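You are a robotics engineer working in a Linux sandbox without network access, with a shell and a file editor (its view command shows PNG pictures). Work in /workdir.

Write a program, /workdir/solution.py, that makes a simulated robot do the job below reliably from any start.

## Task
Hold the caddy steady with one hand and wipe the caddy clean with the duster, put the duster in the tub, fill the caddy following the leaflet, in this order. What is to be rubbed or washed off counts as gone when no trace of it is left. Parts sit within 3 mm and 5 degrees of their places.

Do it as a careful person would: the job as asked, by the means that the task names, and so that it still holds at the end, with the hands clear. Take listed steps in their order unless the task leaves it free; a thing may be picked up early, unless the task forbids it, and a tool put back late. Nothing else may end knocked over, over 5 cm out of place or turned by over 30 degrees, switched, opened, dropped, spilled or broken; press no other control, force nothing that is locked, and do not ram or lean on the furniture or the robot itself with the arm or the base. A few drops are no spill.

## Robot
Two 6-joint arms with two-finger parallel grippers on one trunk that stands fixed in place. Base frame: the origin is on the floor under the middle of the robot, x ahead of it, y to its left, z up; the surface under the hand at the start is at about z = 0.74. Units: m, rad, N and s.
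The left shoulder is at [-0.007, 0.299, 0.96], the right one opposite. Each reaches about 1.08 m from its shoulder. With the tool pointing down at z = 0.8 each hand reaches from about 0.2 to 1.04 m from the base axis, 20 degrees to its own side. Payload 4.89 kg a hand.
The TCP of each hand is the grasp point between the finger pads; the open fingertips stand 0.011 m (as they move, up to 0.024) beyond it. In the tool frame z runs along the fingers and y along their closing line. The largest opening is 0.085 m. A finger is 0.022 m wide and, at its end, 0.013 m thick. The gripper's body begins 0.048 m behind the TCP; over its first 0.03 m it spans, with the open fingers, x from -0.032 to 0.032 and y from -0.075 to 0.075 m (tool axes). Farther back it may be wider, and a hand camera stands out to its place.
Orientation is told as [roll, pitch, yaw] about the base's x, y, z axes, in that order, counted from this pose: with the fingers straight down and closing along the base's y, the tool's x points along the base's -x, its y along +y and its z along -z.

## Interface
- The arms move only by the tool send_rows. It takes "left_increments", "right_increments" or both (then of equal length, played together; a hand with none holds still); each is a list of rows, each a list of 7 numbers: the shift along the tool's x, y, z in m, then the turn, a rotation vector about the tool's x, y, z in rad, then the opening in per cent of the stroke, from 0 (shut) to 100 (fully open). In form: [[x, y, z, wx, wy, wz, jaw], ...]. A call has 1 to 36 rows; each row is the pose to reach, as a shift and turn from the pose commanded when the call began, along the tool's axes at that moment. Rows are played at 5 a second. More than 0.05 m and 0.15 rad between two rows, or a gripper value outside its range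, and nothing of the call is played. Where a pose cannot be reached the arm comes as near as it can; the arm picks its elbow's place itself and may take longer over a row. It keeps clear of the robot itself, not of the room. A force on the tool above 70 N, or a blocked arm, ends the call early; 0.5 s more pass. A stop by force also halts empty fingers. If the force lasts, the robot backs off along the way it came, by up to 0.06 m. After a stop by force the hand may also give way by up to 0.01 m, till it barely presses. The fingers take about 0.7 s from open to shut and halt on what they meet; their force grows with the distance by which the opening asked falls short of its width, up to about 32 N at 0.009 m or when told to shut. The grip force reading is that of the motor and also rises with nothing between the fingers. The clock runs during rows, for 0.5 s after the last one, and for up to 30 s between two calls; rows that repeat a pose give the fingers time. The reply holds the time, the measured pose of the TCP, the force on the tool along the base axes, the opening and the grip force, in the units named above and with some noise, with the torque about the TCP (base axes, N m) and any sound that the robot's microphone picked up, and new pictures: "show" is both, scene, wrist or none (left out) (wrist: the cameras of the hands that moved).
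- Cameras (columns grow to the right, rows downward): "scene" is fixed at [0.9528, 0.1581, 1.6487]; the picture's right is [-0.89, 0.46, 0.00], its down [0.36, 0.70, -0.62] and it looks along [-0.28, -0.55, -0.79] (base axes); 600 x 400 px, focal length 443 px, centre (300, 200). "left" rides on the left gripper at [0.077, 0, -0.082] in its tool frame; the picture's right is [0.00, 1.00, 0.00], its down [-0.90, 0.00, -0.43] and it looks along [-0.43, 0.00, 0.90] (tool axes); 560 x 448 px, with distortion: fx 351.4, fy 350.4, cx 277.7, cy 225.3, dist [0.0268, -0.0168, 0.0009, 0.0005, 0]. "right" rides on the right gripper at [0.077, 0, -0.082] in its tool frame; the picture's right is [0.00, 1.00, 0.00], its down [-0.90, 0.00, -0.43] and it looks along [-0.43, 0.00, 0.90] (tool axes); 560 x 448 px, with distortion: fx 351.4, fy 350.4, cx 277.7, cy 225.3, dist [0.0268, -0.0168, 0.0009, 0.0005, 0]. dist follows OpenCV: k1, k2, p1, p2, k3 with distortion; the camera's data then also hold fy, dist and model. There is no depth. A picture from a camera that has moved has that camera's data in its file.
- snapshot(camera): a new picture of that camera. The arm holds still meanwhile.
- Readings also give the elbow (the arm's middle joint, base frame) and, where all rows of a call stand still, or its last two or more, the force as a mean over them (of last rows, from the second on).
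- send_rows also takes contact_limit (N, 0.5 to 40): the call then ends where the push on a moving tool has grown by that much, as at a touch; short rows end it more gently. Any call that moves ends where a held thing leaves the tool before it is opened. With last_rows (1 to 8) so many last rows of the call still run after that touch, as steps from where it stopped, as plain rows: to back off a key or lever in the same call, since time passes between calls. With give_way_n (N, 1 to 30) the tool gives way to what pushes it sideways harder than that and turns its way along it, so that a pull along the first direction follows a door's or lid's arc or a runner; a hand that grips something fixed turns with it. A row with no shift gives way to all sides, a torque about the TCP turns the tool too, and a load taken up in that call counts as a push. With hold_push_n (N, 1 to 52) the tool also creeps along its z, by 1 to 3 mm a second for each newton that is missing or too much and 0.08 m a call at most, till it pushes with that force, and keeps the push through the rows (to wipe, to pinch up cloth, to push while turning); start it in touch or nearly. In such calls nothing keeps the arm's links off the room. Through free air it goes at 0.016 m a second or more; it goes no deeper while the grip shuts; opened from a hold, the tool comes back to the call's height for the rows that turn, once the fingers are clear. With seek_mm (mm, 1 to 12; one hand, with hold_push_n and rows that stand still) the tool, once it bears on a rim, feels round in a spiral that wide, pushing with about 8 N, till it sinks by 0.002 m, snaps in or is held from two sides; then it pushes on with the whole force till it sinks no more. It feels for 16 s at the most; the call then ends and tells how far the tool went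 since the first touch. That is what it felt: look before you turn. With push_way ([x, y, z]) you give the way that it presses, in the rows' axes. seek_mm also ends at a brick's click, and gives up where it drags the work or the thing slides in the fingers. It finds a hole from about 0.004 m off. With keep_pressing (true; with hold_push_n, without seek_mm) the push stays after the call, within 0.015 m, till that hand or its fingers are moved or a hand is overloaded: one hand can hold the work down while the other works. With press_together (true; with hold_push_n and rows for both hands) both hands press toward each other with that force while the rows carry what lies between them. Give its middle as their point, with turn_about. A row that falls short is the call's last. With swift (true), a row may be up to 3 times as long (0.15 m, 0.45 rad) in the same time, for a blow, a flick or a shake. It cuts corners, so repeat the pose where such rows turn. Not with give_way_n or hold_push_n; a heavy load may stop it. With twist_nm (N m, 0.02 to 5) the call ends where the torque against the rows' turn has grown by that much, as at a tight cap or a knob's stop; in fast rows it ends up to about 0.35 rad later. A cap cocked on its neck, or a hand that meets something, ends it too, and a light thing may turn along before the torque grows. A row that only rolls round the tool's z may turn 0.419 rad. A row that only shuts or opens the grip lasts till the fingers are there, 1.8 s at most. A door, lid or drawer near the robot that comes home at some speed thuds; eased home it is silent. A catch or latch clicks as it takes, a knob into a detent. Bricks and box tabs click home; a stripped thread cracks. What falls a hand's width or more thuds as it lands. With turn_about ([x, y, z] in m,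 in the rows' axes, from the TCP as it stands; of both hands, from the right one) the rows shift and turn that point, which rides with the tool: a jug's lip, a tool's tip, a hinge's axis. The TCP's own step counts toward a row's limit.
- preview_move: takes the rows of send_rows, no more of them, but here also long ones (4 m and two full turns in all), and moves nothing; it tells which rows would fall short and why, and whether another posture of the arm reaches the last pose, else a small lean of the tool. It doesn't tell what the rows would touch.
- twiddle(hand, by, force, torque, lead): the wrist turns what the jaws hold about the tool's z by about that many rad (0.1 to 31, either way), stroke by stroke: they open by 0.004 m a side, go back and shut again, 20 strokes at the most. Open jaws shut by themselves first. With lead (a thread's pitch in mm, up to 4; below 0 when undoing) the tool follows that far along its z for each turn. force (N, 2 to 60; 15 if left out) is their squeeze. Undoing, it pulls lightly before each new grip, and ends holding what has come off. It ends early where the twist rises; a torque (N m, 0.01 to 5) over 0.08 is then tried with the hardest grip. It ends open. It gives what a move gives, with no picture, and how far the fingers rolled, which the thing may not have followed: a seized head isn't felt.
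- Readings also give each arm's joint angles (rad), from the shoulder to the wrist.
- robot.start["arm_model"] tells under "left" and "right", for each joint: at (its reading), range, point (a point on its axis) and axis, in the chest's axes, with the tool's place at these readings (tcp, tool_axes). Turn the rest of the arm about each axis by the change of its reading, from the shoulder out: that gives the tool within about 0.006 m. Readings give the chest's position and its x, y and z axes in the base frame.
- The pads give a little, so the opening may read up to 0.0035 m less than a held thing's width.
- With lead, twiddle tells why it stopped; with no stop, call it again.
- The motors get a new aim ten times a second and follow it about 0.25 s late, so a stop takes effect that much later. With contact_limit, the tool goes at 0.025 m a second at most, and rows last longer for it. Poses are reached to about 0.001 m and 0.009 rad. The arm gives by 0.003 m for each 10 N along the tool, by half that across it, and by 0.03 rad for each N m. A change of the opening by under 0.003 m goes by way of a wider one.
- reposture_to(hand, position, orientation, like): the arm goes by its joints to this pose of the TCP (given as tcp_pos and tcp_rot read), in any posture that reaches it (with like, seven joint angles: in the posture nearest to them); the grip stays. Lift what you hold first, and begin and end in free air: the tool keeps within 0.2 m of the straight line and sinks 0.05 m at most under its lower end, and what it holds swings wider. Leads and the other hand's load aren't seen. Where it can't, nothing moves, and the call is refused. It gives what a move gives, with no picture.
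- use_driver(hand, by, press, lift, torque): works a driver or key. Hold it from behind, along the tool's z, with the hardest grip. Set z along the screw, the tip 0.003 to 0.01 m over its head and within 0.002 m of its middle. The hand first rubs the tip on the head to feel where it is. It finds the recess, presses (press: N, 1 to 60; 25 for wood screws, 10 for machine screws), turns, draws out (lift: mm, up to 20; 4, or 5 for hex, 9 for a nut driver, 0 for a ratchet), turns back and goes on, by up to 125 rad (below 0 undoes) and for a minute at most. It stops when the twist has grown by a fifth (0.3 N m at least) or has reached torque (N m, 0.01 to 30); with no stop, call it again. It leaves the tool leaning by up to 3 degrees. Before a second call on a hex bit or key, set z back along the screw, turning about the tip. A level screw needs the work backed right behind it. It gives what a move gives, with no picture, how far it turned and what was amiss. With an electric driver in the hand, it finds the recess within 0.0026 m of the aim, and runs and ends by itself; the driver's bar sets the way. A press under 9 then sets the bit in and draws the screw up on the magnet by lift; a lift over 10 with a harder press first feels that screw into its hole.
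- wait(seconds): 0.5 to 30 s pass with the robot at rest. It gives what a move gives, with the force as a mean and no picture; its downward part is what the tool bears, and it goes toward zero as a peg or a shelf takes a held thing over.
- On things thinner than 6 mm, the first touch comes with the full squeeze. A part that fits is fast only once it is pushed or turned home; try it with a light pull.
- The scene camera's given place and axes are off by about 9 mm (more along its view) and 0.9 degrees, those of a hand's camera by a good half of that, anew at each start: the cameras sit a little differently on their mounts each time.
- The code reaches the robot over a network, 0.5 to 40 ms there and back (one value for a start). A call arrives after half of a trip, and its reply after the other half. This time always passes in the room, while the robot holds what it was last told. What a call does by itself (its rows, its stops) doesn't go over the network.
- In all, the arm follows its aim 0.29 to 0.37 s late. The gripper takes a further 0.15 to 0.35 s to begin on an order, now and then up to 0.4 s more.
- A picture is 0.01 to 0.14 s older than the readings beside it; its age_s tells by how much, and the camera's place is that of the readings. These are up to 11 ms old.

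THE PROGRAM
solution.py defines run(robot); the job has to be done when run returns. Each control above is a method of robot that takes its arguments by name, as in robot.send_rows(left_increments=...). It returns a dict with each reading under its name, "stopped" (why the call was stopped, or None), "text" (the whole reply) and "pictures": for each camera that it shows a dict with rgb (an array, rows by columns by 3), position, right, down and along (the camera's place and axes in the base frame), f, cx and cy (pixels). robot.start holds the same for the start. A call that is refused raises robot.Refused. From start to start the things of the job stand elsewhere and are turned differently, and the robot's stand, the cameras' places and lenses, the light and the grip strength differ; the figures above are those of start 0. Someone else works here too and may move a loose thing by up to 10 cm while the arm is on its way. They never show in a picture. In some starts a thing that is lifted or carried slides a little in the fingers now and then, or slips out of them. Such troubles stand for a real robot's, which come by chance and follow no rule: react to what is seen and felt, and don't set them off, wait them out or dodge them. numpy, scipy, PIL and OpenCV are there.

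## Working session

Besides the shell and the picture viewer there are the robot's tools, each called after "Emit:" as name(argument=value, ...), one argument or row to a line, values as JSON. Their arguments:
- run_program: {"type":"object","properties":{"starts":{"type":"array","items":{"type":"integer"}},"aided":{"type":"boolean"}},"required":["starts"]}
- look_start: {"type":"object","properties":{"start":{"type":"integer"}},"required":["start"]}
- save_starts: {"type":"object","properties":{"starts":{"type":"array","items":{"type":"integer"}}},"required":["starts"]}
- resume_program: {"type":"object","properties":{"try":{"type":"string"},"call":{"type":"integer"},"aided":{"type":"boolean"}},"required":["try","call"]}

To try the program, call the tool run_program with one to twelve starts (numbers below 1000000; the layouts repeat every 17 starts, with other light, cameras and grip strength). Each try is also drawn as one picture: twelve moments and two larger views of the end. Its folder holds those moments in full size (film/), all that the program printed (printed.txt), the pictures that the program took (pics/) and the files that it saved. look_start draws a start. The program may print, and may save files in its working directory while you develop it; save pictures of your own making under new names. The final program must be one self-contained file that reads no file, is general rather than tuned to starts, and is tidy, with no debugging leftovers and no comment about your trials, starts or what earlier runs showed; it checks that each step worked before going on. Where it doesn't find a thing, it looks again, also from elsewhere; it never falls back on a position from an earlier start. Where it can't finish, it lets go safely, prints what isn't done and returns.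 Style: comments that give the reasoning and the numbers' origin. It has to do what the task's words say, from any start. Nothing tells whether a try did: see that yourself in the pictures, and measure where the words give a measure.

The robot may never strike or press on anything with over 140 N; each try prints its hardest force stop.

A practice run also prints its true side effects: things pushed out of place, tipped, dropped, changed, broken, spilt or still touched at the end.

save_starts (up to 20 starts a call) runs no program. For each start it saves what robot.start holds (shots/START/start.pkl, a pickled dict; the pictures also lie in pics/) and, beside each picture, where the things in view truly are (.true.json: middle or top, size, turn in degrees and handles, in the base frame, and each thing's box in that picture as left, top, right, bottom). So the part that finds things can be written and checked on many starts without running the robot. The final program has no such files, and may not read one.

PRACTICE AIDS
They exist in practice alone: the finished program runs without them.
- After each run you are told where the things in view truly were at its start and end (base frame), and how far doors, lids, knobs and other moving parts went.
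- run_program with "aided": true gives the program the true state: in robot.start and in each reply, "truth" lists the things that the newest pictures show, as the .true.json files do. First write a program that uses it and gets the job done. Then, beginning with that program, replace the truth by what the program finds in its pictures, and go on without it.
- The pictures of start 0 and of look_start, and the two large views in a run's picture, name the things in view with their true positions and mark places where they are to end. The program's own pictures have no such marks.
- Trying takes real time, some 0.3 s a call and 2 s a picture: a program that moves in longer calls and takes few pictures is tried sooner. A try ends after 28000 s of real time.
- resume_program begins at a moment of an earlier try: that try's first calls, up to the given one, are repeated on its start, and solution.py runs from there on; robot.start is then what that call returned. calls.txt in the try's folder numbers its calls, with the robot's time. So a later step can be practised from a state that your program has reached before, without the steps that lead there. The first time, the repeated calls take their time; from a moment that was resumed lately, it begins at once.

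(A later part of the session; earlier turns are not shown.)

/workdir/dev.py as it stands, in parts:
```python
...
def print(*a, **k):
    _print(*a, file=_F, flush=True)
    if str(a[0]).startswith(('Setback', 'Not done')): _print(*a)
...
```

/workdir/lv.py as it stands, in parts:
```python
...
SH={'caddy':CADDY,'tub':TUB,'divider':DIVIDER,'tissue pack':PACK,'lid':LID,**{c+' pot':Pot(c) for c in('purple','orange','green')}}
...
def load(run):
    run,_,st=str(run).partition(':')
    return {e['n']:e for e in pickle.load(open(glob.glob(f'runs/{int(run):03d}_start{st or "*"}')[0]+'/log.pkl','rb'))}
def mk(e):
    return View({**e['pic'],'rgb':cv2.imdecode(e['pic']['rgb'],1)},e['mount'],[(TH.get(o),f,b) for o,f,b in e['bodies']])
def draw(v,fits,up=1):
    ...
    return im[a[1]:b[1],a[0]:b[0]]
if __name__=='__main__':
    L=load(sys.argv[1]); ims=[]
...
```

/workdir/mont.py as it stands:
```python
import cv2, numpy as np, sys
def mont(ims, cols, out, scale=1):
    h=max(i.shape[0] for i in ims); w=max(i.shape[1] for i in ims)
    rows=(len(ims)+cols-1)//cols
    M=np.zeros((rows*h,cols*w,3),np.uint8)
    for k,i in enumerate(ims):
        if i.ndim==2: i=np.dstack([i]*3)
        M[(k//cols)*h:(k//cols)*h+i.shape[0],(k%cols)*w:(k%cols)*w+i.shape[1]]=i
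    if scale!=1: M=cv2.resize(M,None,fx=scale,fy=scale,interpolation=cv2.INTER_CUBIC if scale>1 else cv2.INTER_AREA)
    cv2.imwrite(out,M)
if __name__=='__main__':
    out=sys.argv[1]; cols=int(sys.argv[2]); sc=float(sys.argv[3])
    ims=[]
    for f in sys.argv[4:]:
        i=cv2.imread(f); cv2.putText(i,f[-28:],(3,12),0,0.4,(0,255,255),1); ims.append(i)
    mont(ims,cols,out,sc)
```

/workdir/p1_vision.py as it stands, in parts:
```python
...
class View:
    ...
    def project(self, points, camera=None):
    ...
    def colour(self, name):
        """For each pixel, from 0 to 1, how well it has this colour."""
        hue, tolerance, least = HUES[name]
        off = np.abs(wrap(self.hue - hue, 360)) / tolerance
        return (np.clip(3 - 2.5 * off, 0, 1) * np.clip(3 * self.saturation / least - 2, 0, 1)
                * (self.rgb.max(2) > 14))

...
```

```bash
cd /workdir && sed -n 86,112p runs/015_start3/log.txt | cut -c1-220; python3 lv.py 15:3 '[26,27,28,29,30,31,32,33,34]' 3 0.8
```

```text
[ 201.8  273s c86] insert left 
[ 201.8  273s c86] DROP tissue pack 9 16
[ 216.4  288s c92] FALLEN 26 tissue pack [0.78  0.228 0.77 ] [{'centre': [0.779, 0.075, 0.821], 'yaw': -89.0, 'tilt': 28}]
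[ 220.8  293s c94] FALLEN 27 tissue pack [0.78  0.228 0.77 ] [{'centre': [0.779, 0.075, 0.821], 'yaw': -89.0, 'tilt': 28}]
[ 228.5  302s c97] FALLEN 28 tissue pack [0.78  0.228 0.77 ] [{'centre': [0.779, 0.075, 0.821], 'yaw': -89.0, 'tilt': 28}]
[ 228.5  302s c97] locate lid
[ 228.5  302s c97] confirm lid 
[ 239.7  313s c101]   fit v29 recognise lid (685.5 -34.7 752.5 | 0.0 0.0 0.0) d (0.3 -0.5 0.0 | 0.0 0.0 0.2) sup 0.77 sh 0.95 col 1.00 w 0.77 sp 0.16
[ 239.7  313s c101] take lid
[ 239.7  313s c101]   plan left grip (0.0 0.0 22.9 | 0.0 0.0 -90.0) flip (0.0 0.0 0.0 | 0.0 0.0 0.0)
[ 251.6  325s c105]   fit v30 recognise lid (684.9 -35.5 752.5 | 0.0 0.0 0.3) d (-0.6 -0.8 0.0 | 0.0 0.0 0.3) sup 0.73 sh 0.91 col 1.00 w 0.73 sp 0.18
[ 255.1  329s c107]   feel False err [-1.1 -0.7  0.6] F [-0.7, -0.4, -0.2]
[ 257.0  332s c108]   grip 0 0.0599 31.0
[ 258.3  333s c109] insert left 
[ 262.4  349s c111]   truth slotted lid off [-0.  1.  0.] yaw -92.0 tilt 0
[ 262.4  349s c111]   fit v31 fit lid (780.3 257.0 862.0 | 0.1 -0.2 -1.4) d (-1.1 0.8 -0.3 | -0.1 0.0 0.3) sup 0.97 sh 0.60 col 0.94 w 0.97 sp 0.16
[ 262.4  349s c111]   fit v31 stayed caddy (747.9 259.2 740.0 | 0.0 0.0 -1.7) d (-0.0 -0.0 0.0 | 0.0 0.0 -0.0) sup 0.00 sh 0.16 col 0.90 w 0.00 sp 2.00
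[ 262.4  349s c111]   hold (1.5 -1.1 23.9 | 179.9 -0.0 89.7) False
[ 262.4  349s c111] seek_caddy left
[ 265.2  354s c113]   truth slotted lid off [1. 0. 0.] yaw -92.0 tilt 0
[ 265.2  354s c113]   fit v32 recognise caddy (753.7 262.7 740.0 | 0.0 0.0 0.3) d (5.7 3.6 0.0 | 0.0 0.0 2.0) sup 0.18 sh 0.28 col 0.99 w 0.18 sp 0.57
[ 265.2  354s c113]   fit v32 stayed caddy (747.4 260.4 740.0 | 0.0 0.0 -3.1) d (-0.5 1.1 0.0 | 0.0 0.0 -1.5) sup 0.13 sh 0.34 col 0.99 w 0.13 sp 0.52
[ 265.2  354s c113]   sight v32 caddy
[ 268.8  361s c115]   truth slotted lid off [1. 0. 1.] yaw -92.0 tilt 0
[ 268.8  361s c115]   fit v33 recognise caddy (745.4 259.3 740.0 | 0.0 0.0 -2.9) d (-2.5 0.1 0.0 | 0.0 0.0 -1.3) sup 0.00 sh 0.39 col 0.82 w 0.00 sp 10.00
[ 268.8  361s c115]   fit v33 stayed caddy (747.2 259.4 740.0 | 0.0 0.0 -1.3) d (-0.7 0.1 0.0 | 0.0 0.0 0.4) sup 0.14 sh 0.40 col 0.79 w 0.14 sp 0.45
[ 268.8  361s c115]   sight v33 caddy
```

View /workdir/my/a.png

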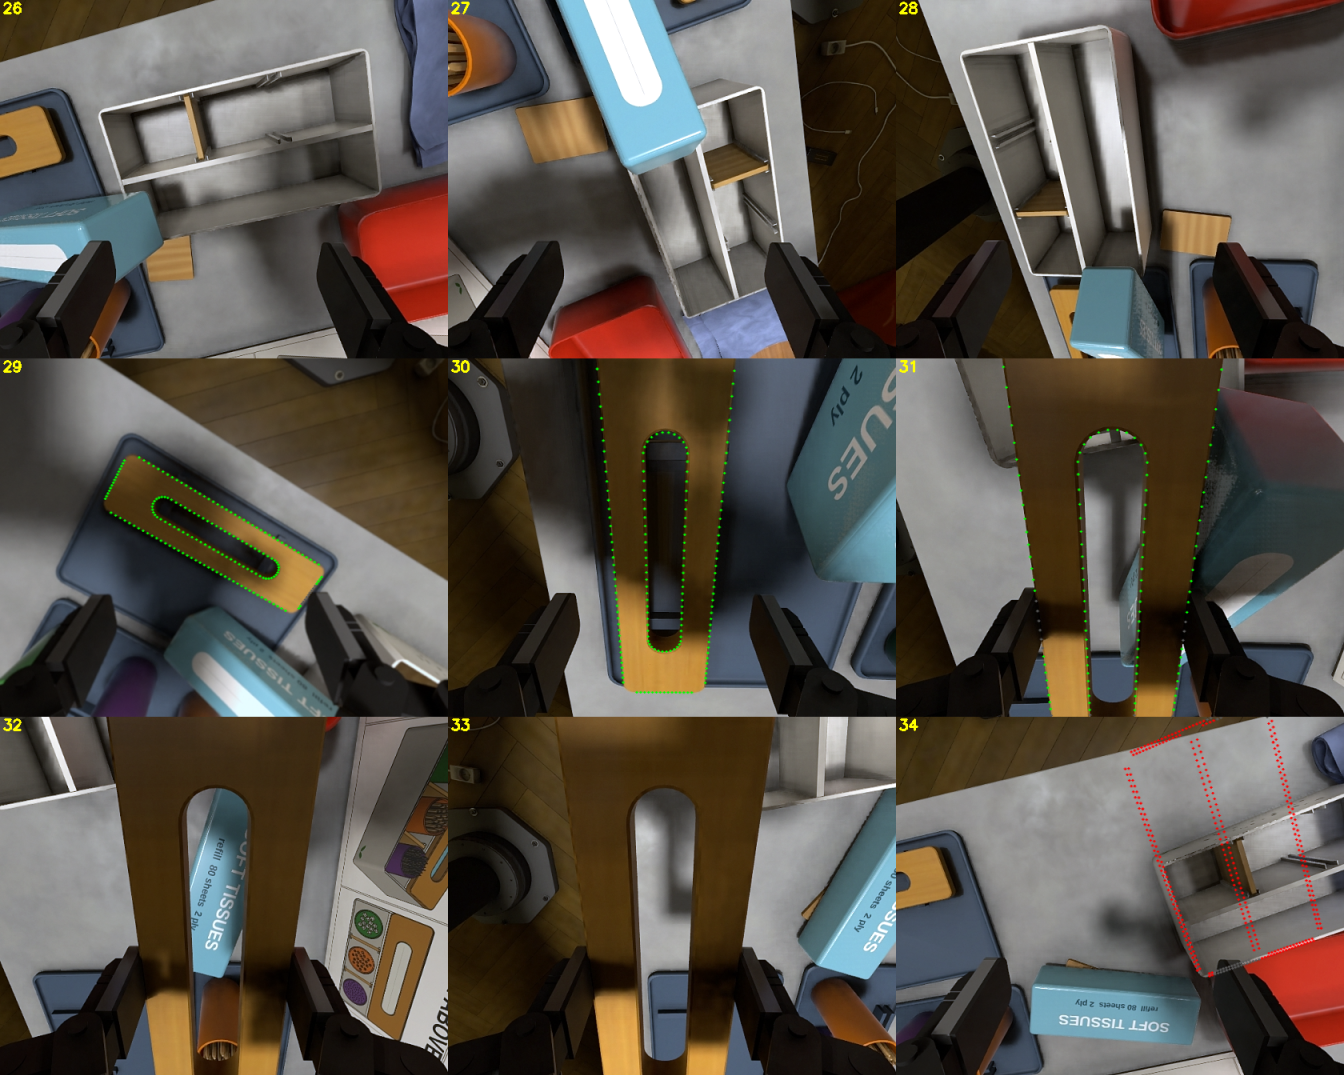

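```bash
cd /workdir && for s in 7 12 14; do echo == $s; grep -n -E "DROP|FALLEN.*pack|Setback|reply|lid|feel" runs/015_start$s/log.txt | cut -c1-200 | sed -n '/DROP tissue/,$p' | head -22; done
```

```text
== 7
86:[ 204.9  276s c91] DROP tissue pack 7 16
87:[ 218.1  290s c97] FALLEN 28 tissue pack [0.764 0.168 0.77 ] [{'centre': [0.773, 0.056, 0.819], 'yaw': -85.0, 'tilt': 27}]
88:[ 222.4  296s c99] FALLEN 29 tissue pack [0.764 0.168 0.77 ] [{'centre': [0.773, 0.056, 0.819], 'yaw': -85.0, 'tilt': 27}]
89:[ 230.0  304s c102] FALLEN 30 tissue pack [0.764 0.168 0.77 ] [{'centre': [0.773, 0.056, 0.819], 'yaw': -85.0, 'tilt': 27}]
90:[ 230.0  304s c102] locate lid
91:[ 230.0  304s c102] confirm lid 
92:[ 241.0  316s c106]   fit v31 recognise lid (684.8 -35.1 752.5 | 0.0 0.0 0.0) d (-0.4 0.0 -0.0 | 0.0 0.0 -0.0) sup 0.89 sh 0.98 col 1.00 w 0.89 sp 0.13
93:[ 241.0  316s c106] take lid
95:[ 252.8  329s c110]   fit v32 recognise lid (685.8 -35.4 752.5 | 0.0 0.0 0.5) d (1.0 -0.3 -0.0 | 0.0 0.0 0.4) sup 0.86 sh 0.91 col 1.00 w 0.86 sp 0.15
96:[ 253.7  332s c112]   reply send_rows stopped in row 9 (left hand): the force on the tool changed by as much as was asked; the commanded pose now li []
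97:[ 256.3  332s c112]   feel True err [ 0.3 -0.3  6.3] F [-1.0, -0.1, 0.7]
99:Setback: the fingers missed the lid
100:[ 258.8  335s c114] locate lid
101:[ 258.8  335s c114] confirm lid 
102:[ 269.9  347s c118]   fit v33 recognise lid (685.0 -34.9 752.5 | 0.0 0.0 0.0) d (-0.7 0.5 -0.0 | 0.0 0.0 -0.4) sup 0.87 sh 0.97 col 1.00 w 0.87 sp 0.15
103:[ 269.9  347s c118] take lid
105:[ 281.6  362s c122]   fit v34 recognise lid (685.6 -35.0 752.5 | 0.0 0.0 0.5) d (0.6 -0.1 0.0 | 0.0 0.0 0.4) sup 0.89 sh 0.91 col 1.00 w 0.89 sp 0.14
106:[ 282.6  366s c124]   reply send_rows stopped in row 9 (left hand): the force on the tool changed by as much as was asked; the commanded pose now li []
107:[ 285.1  366s c124]   feel True err [-0.2 -1.9  5.1] F [-0.5, -0.2, 0.5]
109:Setback: the fingers missed the lid
110:[ 287.6  369s c126] locate lid
111:[ 287.6  369s c126] confirm lid 
== 12
87:[ 217.9  297s c91] DROP tissue pack 3 16
88:[ 217.9  299s c92]   reply send_rows None ['heard']
89:[ 229.6  311s c96] FALLEN 26 tissue pack [0.775 0.054 0.77 ] [{'centre': [0.777, -0.033, 0.778], 'yaw': -90.0, 'tilt': 0}]
90:[ 234.0  317s c98] FALLEN 27 tissue pack [0.775 0.054 0.77 ] [{'centre': [0.777, -0.033, 0.778], 'yaw': -90.0, 'tilt': 0}]
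91:[ 241.3  325s c101] FALLEN 28 tissue pack [0.775 0.054 0.77 ] [{'centre': [0.777, -0.033, 0.778], 'yaw': -90.0, 'tilt': 0}]
92:[ 241.3  325s c101] locate lid
93:[ 241.3  325s c101] confirm lid 
94:[ 253.0  339s c105]   fit v29 recognise lid (686.1 -35.9 752.5 | 0.0 0.0 -0.0) d (0.0 0.1 -0.0 | 0.0 0.0 0.1) sup 0.87 sh 1.00 col 1.00 w 0.87 sp 0.14
95:[ 253.0  339s c105] take lid
97:[ 264.9  352s c109]   fit v30 recognise lid (686.4 -36.3 752.5 | 0.0 0.0 0.1) d (0.3 -0.4 0.0 | 0.0 0.0 0.1) sup 0.75 sh 0.90 col 1.00 w 0.75 sp 0.19
98:[ 265.9  356s c111]   reply send_rows stopped in row 9 (left hand): the force on the tool changed by as much as was asked; the commanded pose now li []
99:[ 268.4  356s c111]   feel True err [0.6 0.2 6.1] F [0.3, 0.1, 0.6]
101:Setback: the fingers missed the lid
102:[ 270.9  359s c113] locate lid
103:[ 270.9  359s c113] confirm lid 
104:[ 282.1  370s c117]   fit v31 recognise lid (686.0 -35.8 752.5 | 0.0 0.0 0.0) d (-0.4 0.5 -0.0 | 0.0 0.0 -0.0) sup 0.90 sh 1.00 col 1.00 w 0.90 sp 0.14
105:[ 282.1  370s c117] take lid
107:[ 293.6  383s c121]   fit v32 recognise lid (686.4 -36.0 752.5 | 0.0 0.0 0.0) d (0.4 -0.1 -0.0 | 0.0 0.0 0.0) sup 0.76 sh 0.90 col 1.00 w 0.76 sp 0.19
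108:[ 294.6  387s c123]   reply send_rows stopped in row 9 (left hand): the force on the tool changed by as much as was asked; the commanded pose now li []
109:[ 297.1  387s c123]   feel True err [ 0.7 -0.5  6.2] F [1.2, -0.5, 1.2]
111:Setback: the fingers missed the lid
112:[ 299.6  390s c125] locate lid
== 14
101:[ 194.8  269s c89] DROP tissue pack 6 15
102:[ 207.4  284s c94] FALLEN 26 tissue pack [0.77  0.143 0.77 ] [{'centre': [0.774, 0.034, 0.82], 'yaw': -105.0, 'tilt': 27}]
103:[ 211.8  290s c96] FALLEN 27 tissue pack [0.77  0.143 0.77 ] [{'centre': [0.774, 0.034, 0.82], 'yaw': -105.0, 'tilt': 27}]
104:[ 219.4  297s c99] FALLEN 28 tissue pack [0.77  0.143 0.77 ] [{'centre': [0.774, 0.034, 0.82], 'yaw': -105.0, 'tilt': 27}]
105:[ 219.4  297s c99] locate lid
106:[ 219.4  297s c99] confirm lid 
107:[ 230.8  309s c103]   fit v29 recognise lid (687.0 -35.0 752.5 | 0.0 0.0 -0.0) d (-0.3 0.3 0.0 | 0.0 0.0 0.1) sup 0.86 sh 0.98 col 1.00 w 0.86 sp 0.14
108:[ 230.8  309s c103] take lid
110:[ 243.5  324s c107]   fit v30 recognise lid (686.7 -34.8 752.5 | 0.0 0.0 -0.1) d (-0.3 0.3 0.0 | 0.0 0.0 -0.0) sup 0.84 sh 0.91 col 1.00 w 0.84 sp 0.18
111:[ 245.4  329s c109]   reply send_rows stopped in row 7 (left hand): the force on the tool changed by as much as was asked; the commanded pose now li []
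112:[ 247.3  329s c109]   feel True err [ 1.2 -0.8 18.1] F [-1.0, 0.0, 1.2]
114:Setback: the fingers missed the lid
115:[ 249.8  332s c111] locate lid
116:[ 249.8  332s c111] confirm lid 
117:[ 260.9  345s c115]   fit v31 recognise lid (687.3 -35.2 752.5 | 0.0 0.0 -0.0) d (0.6 -0.4 0.0 | 0.0 0.0 0.0) sup 0.85 sh 0.99 col 1.00 w 0.85 sp 0.17
118:[ 260.9  345s c115] take lid
120:[ 272.7  358s c119]   fit v32 recognise lid (686.8 -34.7 752.5 | 0.0 0.0 -0.1) d (-0.5 0.6 0.0 | 0.0 0.0 -0.0) sup 0.84 sh 0.91 col 1.00 w 0.84 sp 0.17
121:[ 273.7  362s c121]   reply send_rows stopped in row 7 (left hand): the force on the tool changed by as much as was asked; the commanded pose now li []
122:[ 275.7  362s c121]   feel True err [-0.1 -0.5 18.2] F [0.2, -0.3, 1.2]
124:Setback: the fingers missed the lid
125:[ 278.2  365s c123] locate lid
126:[ 278.2  365s c123] confirm lid 
```

```bash
cd /workdir && cat > fal.py <<'EOF'
import re,ast
exec(open('/workdir/lv.py').read().split("if __name__")[0])
def cases(run=15):
    out=[]
    for d in sorted(glob.glob(f'runs/{run:03d}_start*'),key=lambda s:int(s.split('start')[1])):
        st=d.split('start')[1]; L=None
        lines=[l for l in open(d+'/log.txt') if 'FALLEN' in l]
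        if lines: L=load(f'{run}:{st}')
        for i in range(0,len(lines)-2,3):
            ns=[int(l.split('FALLEN')[1].split()[0]) for l in lines[i:i+3]]
            tr=[t for l in lines[i:i+3] for t in ast.literal_eval(l[l.rindex('] [')+2:])]
            name,near=L[ns[0]]['fallen']
            tr=[t for t in tr if not(name=='divider' and t['tilt']<2 and abs(t['centre'][2]-0.782)<0.003)] 
            out.append(dict(st=st,ns=ns,es=[L[n] for n in ns],name=name,near=near,truth=tr[-1] if tr else None))
    return out
if __name__=='__main__':
    C=cases(); pickle.dump(C,open('my/cases.pkl','wb'))
    for i,c in enumerate(C): print(i,c['st'],c['ns'][0],c['name'],c['near'][:2].round(2),c['truth'])
EOF
python3 fal.py
```

```text
0 0 18 divider [ 0.65 -0.41] {'centre': [0.614, -0.454, 0.749], 'yaw': -135.0, 'tilt': 90}
1 0 23 divider [ 0.7  -0.41] {'centre': [0.614, -0.454, 0.749], 'yaw': -135.0, 'tilt': 90}
2 0 28 tissue pack [ 0.73 -0.36] {'centre': [0.702, -0.394, 0.823], 'yaw': -131.0, 'tilt': 31}
3 0 33 lid [ 0.56 -0.45] {'centre': [0.466, -0.504, 0.76], 'yaw': -126.0, 'tilt': 0}
4 0 38 purple pot [ 0.64 -0.37] {'centre': [0.488, -0.564, 0.77], 'yaw': -36.0, 'tilt': 90}
5 0 48 green pot [ 0.56 -0.66] {'centre': [0.209, -1.533, 0.528], 'yaw': 142.0, 'tilt': 90}
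6 2 16 divider [0.74 0.18] {'centre': [0.805, 0.105, 0.77], 'yaw': 36.0, 'tilt': 100}
7 3 21 divider [0.83 0.16] {'centre': [0.856, 0.144, 0.742], 'yaw': -101.0, 'tilt': 90}
8 3 26 tissue pack [0.78 0.23] {'centre': [0.779, 0.075, 0.821], 'yaw': -89.0, 'tilt': 28}
9 3 45 purple pot [0.75 0.35] {'centre': [0.747, 0.347, 0.796], 'yaw': -59.0, 'tilt': 0}
10 3 55 green pot [0.82 0.09] {'centre': [0.74, 0.009, 0.771], 'yaw': 116.0, 'tilt': 90}
11 4 23 divider [0.78 0.21] {'centre': [0.795, 0.197, 0.753], 'yaw': -174.0, 'tilt': 90}
12 4 35 lid [0.79 0.25] {'centre': [0.763, 0.171, 0.83], 'yaw': -85.0, 'tilt': 2}
13 4 40 purple pot [0.78 0.1 ] {'centre': [0.821, 0.044, 0.802], 'yaw': -87.0, 'tilt': 0}
14 4 82 green pot [ 0.86 -0.09] {'centre': [0.875, -0.122, 0.797], 'yaw': -90.0, 'tilt': 0}
15 5 16 divider [0.85 0.03] None
16 5 21 divider [0.76 0.25] {'centre': [0.699, 0.292, 0.762], 'yaw': 168.0, 'tilt': 90}
17 5 41 orange pot [0.78 0.17] {'centre': [0.988, 0.287, 0.765], 'yaw': 16.0, 'tilt': 90}
18 5 46 green pot [0.81 0.05] {'centre': [0.888, -0.122, 0.77], 'yaw': 51.0, 'tilt': 90}
19 6 16 divider [0.72 0.25] {'centre': [0.782, 0.232, 0.754], 'yaw': -171.0, 'tilt': 90}
20 6 26 tissue pack [0.78 0.05] {'centre': [0.789, -0.033, 0.778], 'yaw': -90.0, 'tilt': 0}
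21 6 46 green pot [0.81 0.05] {'centre': [0.901, 0.024, 0.771], 'yaw': 127.0, 'tilt': 90}
22 7 18 divider [0.74 0.16] {'centre': [0.912, 0.091, 0.776], 'yaw': 171.0, 'tilt': 156}
23 7 28 tissue pack [0.76 0.17] {'centre': [0.773, 0.056, 0.819], 'yaw': -85.0, 'tilt': 27}
24 7 41 purple pot [0.74 0.14] {'centre': [0.759, -0.104, 0.771], 'yaw': -136.0, 'tilt': 90}
25 10 26 tissue pack [0.79 0.24] {'centre': [0.785, 0.203, 0.821], 'yaw': -92.0, 'tilt': 29}
26 10 31 lid [0.73 0.08] {'centre': [0.695, -0.012, 0.76], 'yaw': -90.0, 'tilt': 0}
27 10 36 purple pot [0.84 0.01] {'centre': [0.88, -0.043, 0.797], 'yaw': -94.0, 'tilt': 0}
28 10 41 orange pot [0.84 0.1 ] {'centre': [0.892, 0.055, 0.797], 'yaw': -89.0, 'tilt': 0}
29 10 46 green pot [ 0.87 -0.09] {'centre': [0.884, -0.124, 0.797], 'yaw': -89.0, 'tilt': 0}
30 12 21 divider [0.84 0.12] {'centre': [0.961, 0.153, 0.742], 'yaw': 57.0, 'tilt': 90}
31 12 26 tissue pack [0.77 0.05] {'centre': [0.777, -0.033, 0.778], 'yaw': -90.0, 'tilt': 0}
32 12 44 orange pot [0.77 0.17] {'centre': [0.827, 0.12, 0.797], 'yaw': -47.0, 'tilt': 18}
33 12 49 green pot [0.68 0.31] {'centre': [0.207, 0.057, 0.071], 'yaw': -86.0, 'tilt': 90}
34 14 26 tissue pack [0.77 0.14] {'centre': [0.774, 0.034, 0.82], 'yaw': -105.0, 'tilt': 27}
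35 15 21 divider [0.76 0.24] {'centre': [0.903, 0.087, 0.777], 'yaw': 104.0, 'tilt': 95}
36 15 31 lid [0.72 0.09] {'centre': [0.725, 0.021, 0.759], 'yaw': -78.0, 'tilt': 8}
37 15 36 purple pot [0.75 0.11] {'centre': [0.698, 0.046, 0.792], 'yaw': -86.0, 'tilt': 90}
38 15 41 orange pot [0.86 0.09] {'centre': [0.886, 0.062, 0.797], 'yaw': -90.0, 'tilt': 0}
39 15 46 green pot [0.78 0.15] {'centre': [0.82, 0.156, 0.766], 'yaw': 165.0, 'tilt': 90}
40 16 19 divider [ 0.64 -0.45] {'centre': [0.618, -0.58, 0.761], 'yaw': 142.0, 'tilt': 90}
41 16 24 divider [ 0.7 -0.4] {'centre': [0.618, -0.58, 0.761], 'yaw': 142.0, 'tilt': 90}
42 16 31 tissue pack [ 0.7  -0.36] {'centre': [0.672, -0.393, 0.855], 'yaw': -142.0, 'tilt': 0}
43 16 36 lid [ 0.51 -0.49] {'centre': [0.462, -0.521, 0.76], 'yaw': -132.0, 'tilt': 0}
44 16 46 orange pot [ 0.67 -0.48] {'centre': [0.812, -0.751, 0.766], 'yaw': 6.0, 'tilt': 90}
45 16 51 green pot [ 0.73 -0.27] {'centre': [0.031, 0.746, 0.026], 'yaw': -147.0, 'tilt': 90}
```

```bash
cd /workdir && cat > f1.py <<'EOF'
exec(open('/workdir/lv.py').read().split("if __name__")[0])
C=pickle.load(open('my/cases.pkl','rb')); ims=[]
for i in eval(sys.argv[1]):
    c=C[i]; best=None
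    for e in c['es']:
        v=mk(e); p=v.project(np.array(c['truth']['centre'])); im=draw(v,[])
        im=cv2.copyMakeBorder(im,400,400,400,400,cv2.BORDER_CONSTANT); u,w=np.clip(p+400,100,[1260,1148]).astype(int)
        cr=im[w-100:w+100,u-100:u+100].copy(); cv2.putText(cr,str(i),(3,14),0,0.5,(0,255,255),1); ims.append(cr)
mont(ims,9,'my/a.png',0.85)
EOF
python3 f1.py '[0,4,6,7,10,11,13,16,18,19,21,22,24,25,30,32,35,36,37,39,40]'
```

```text
(no output)
```

View /workdir/my/a.png

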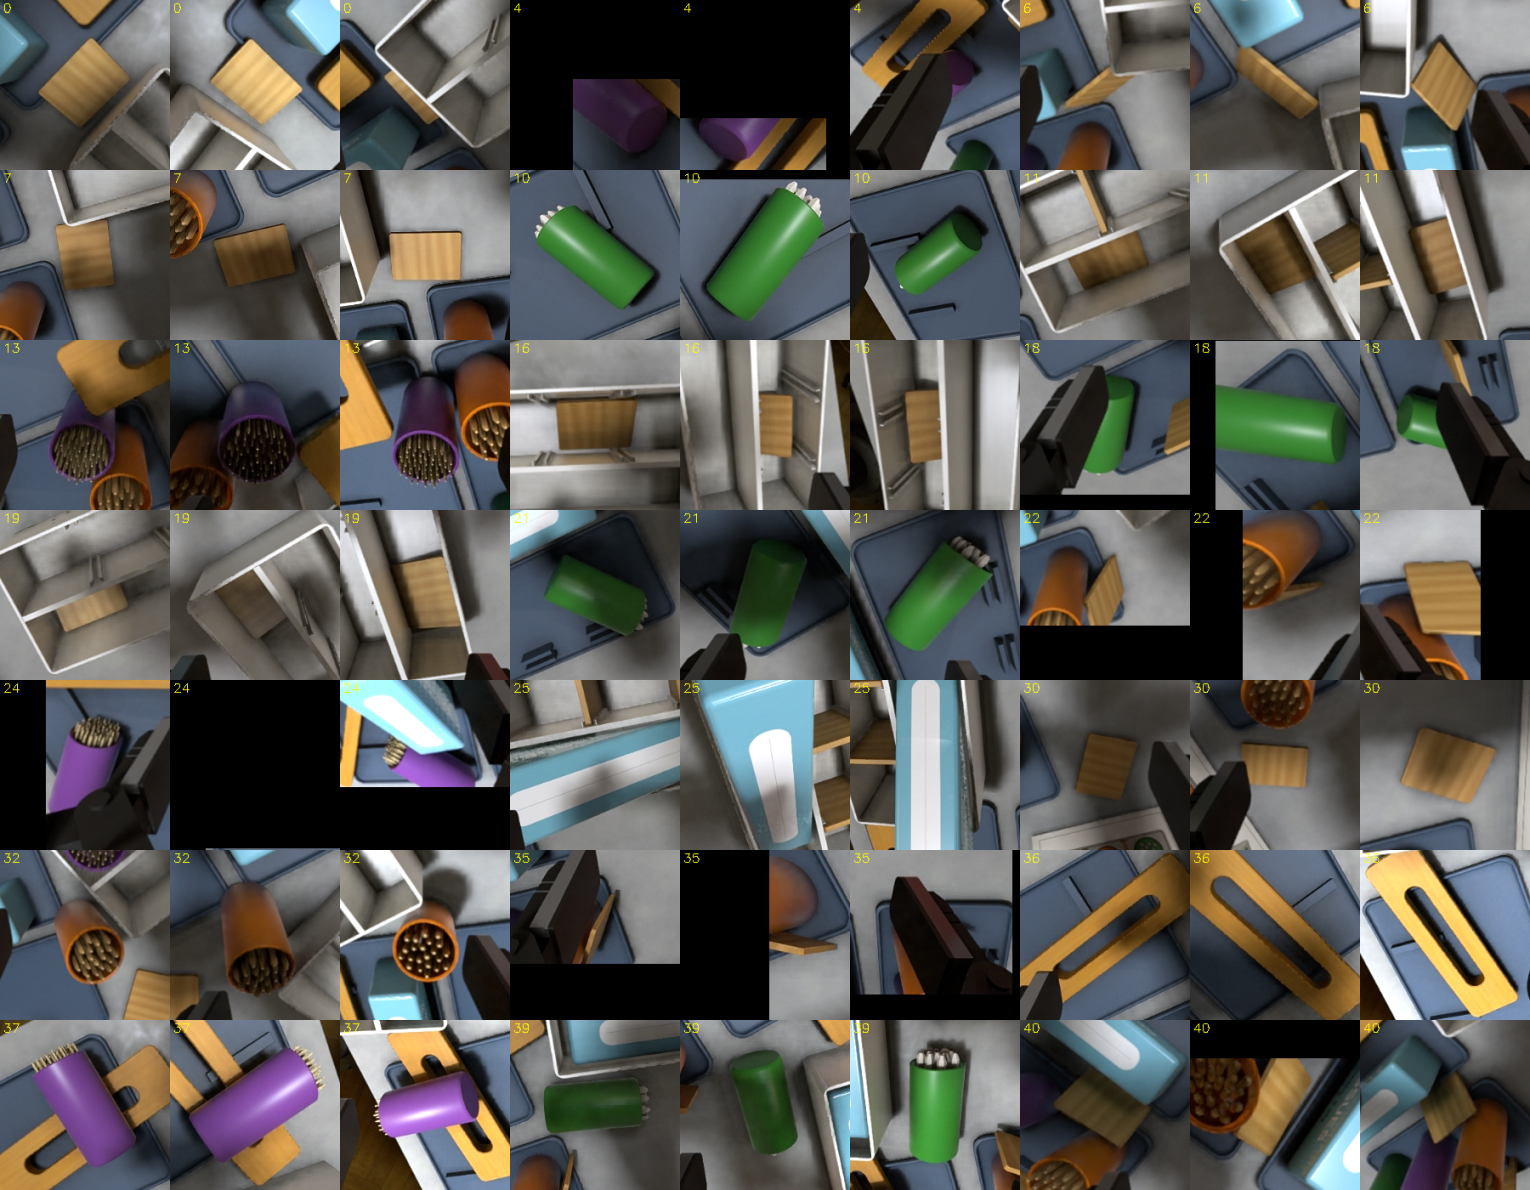

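```bash
cd /workdir && cat > f2.py <<'EOF'
exec(open('/workdir/lv.py').read().split("if __name__")[0])
C=pickle.load(open('my/cases.pkl','rb')); ims=[]
for i in eval(sys.argv[1]):
    c=C[i]; e=c['es'][0]; v=mk(e); sh=SH[c['name']]
    m=v.colour(sh.colour); b=v.rgb.max(2)/v.grey
    im=draw(v,[]); mm=np.dstack([m*255*(b>0.5),m*255*(b>0.35),m*255]).astype(np.uint8)
    cv2.putText(im,str(i),(3,24),0,1,(0,255,255),2); ims+=[im,mm]
mont(ims,6,'my/a.png',0.45)
EOF
python3 f2.py '[0,3,6,7,11,12,16,19,22,26,30,36,40,43,32,38,25,8]'
```

```text
(no output)
```

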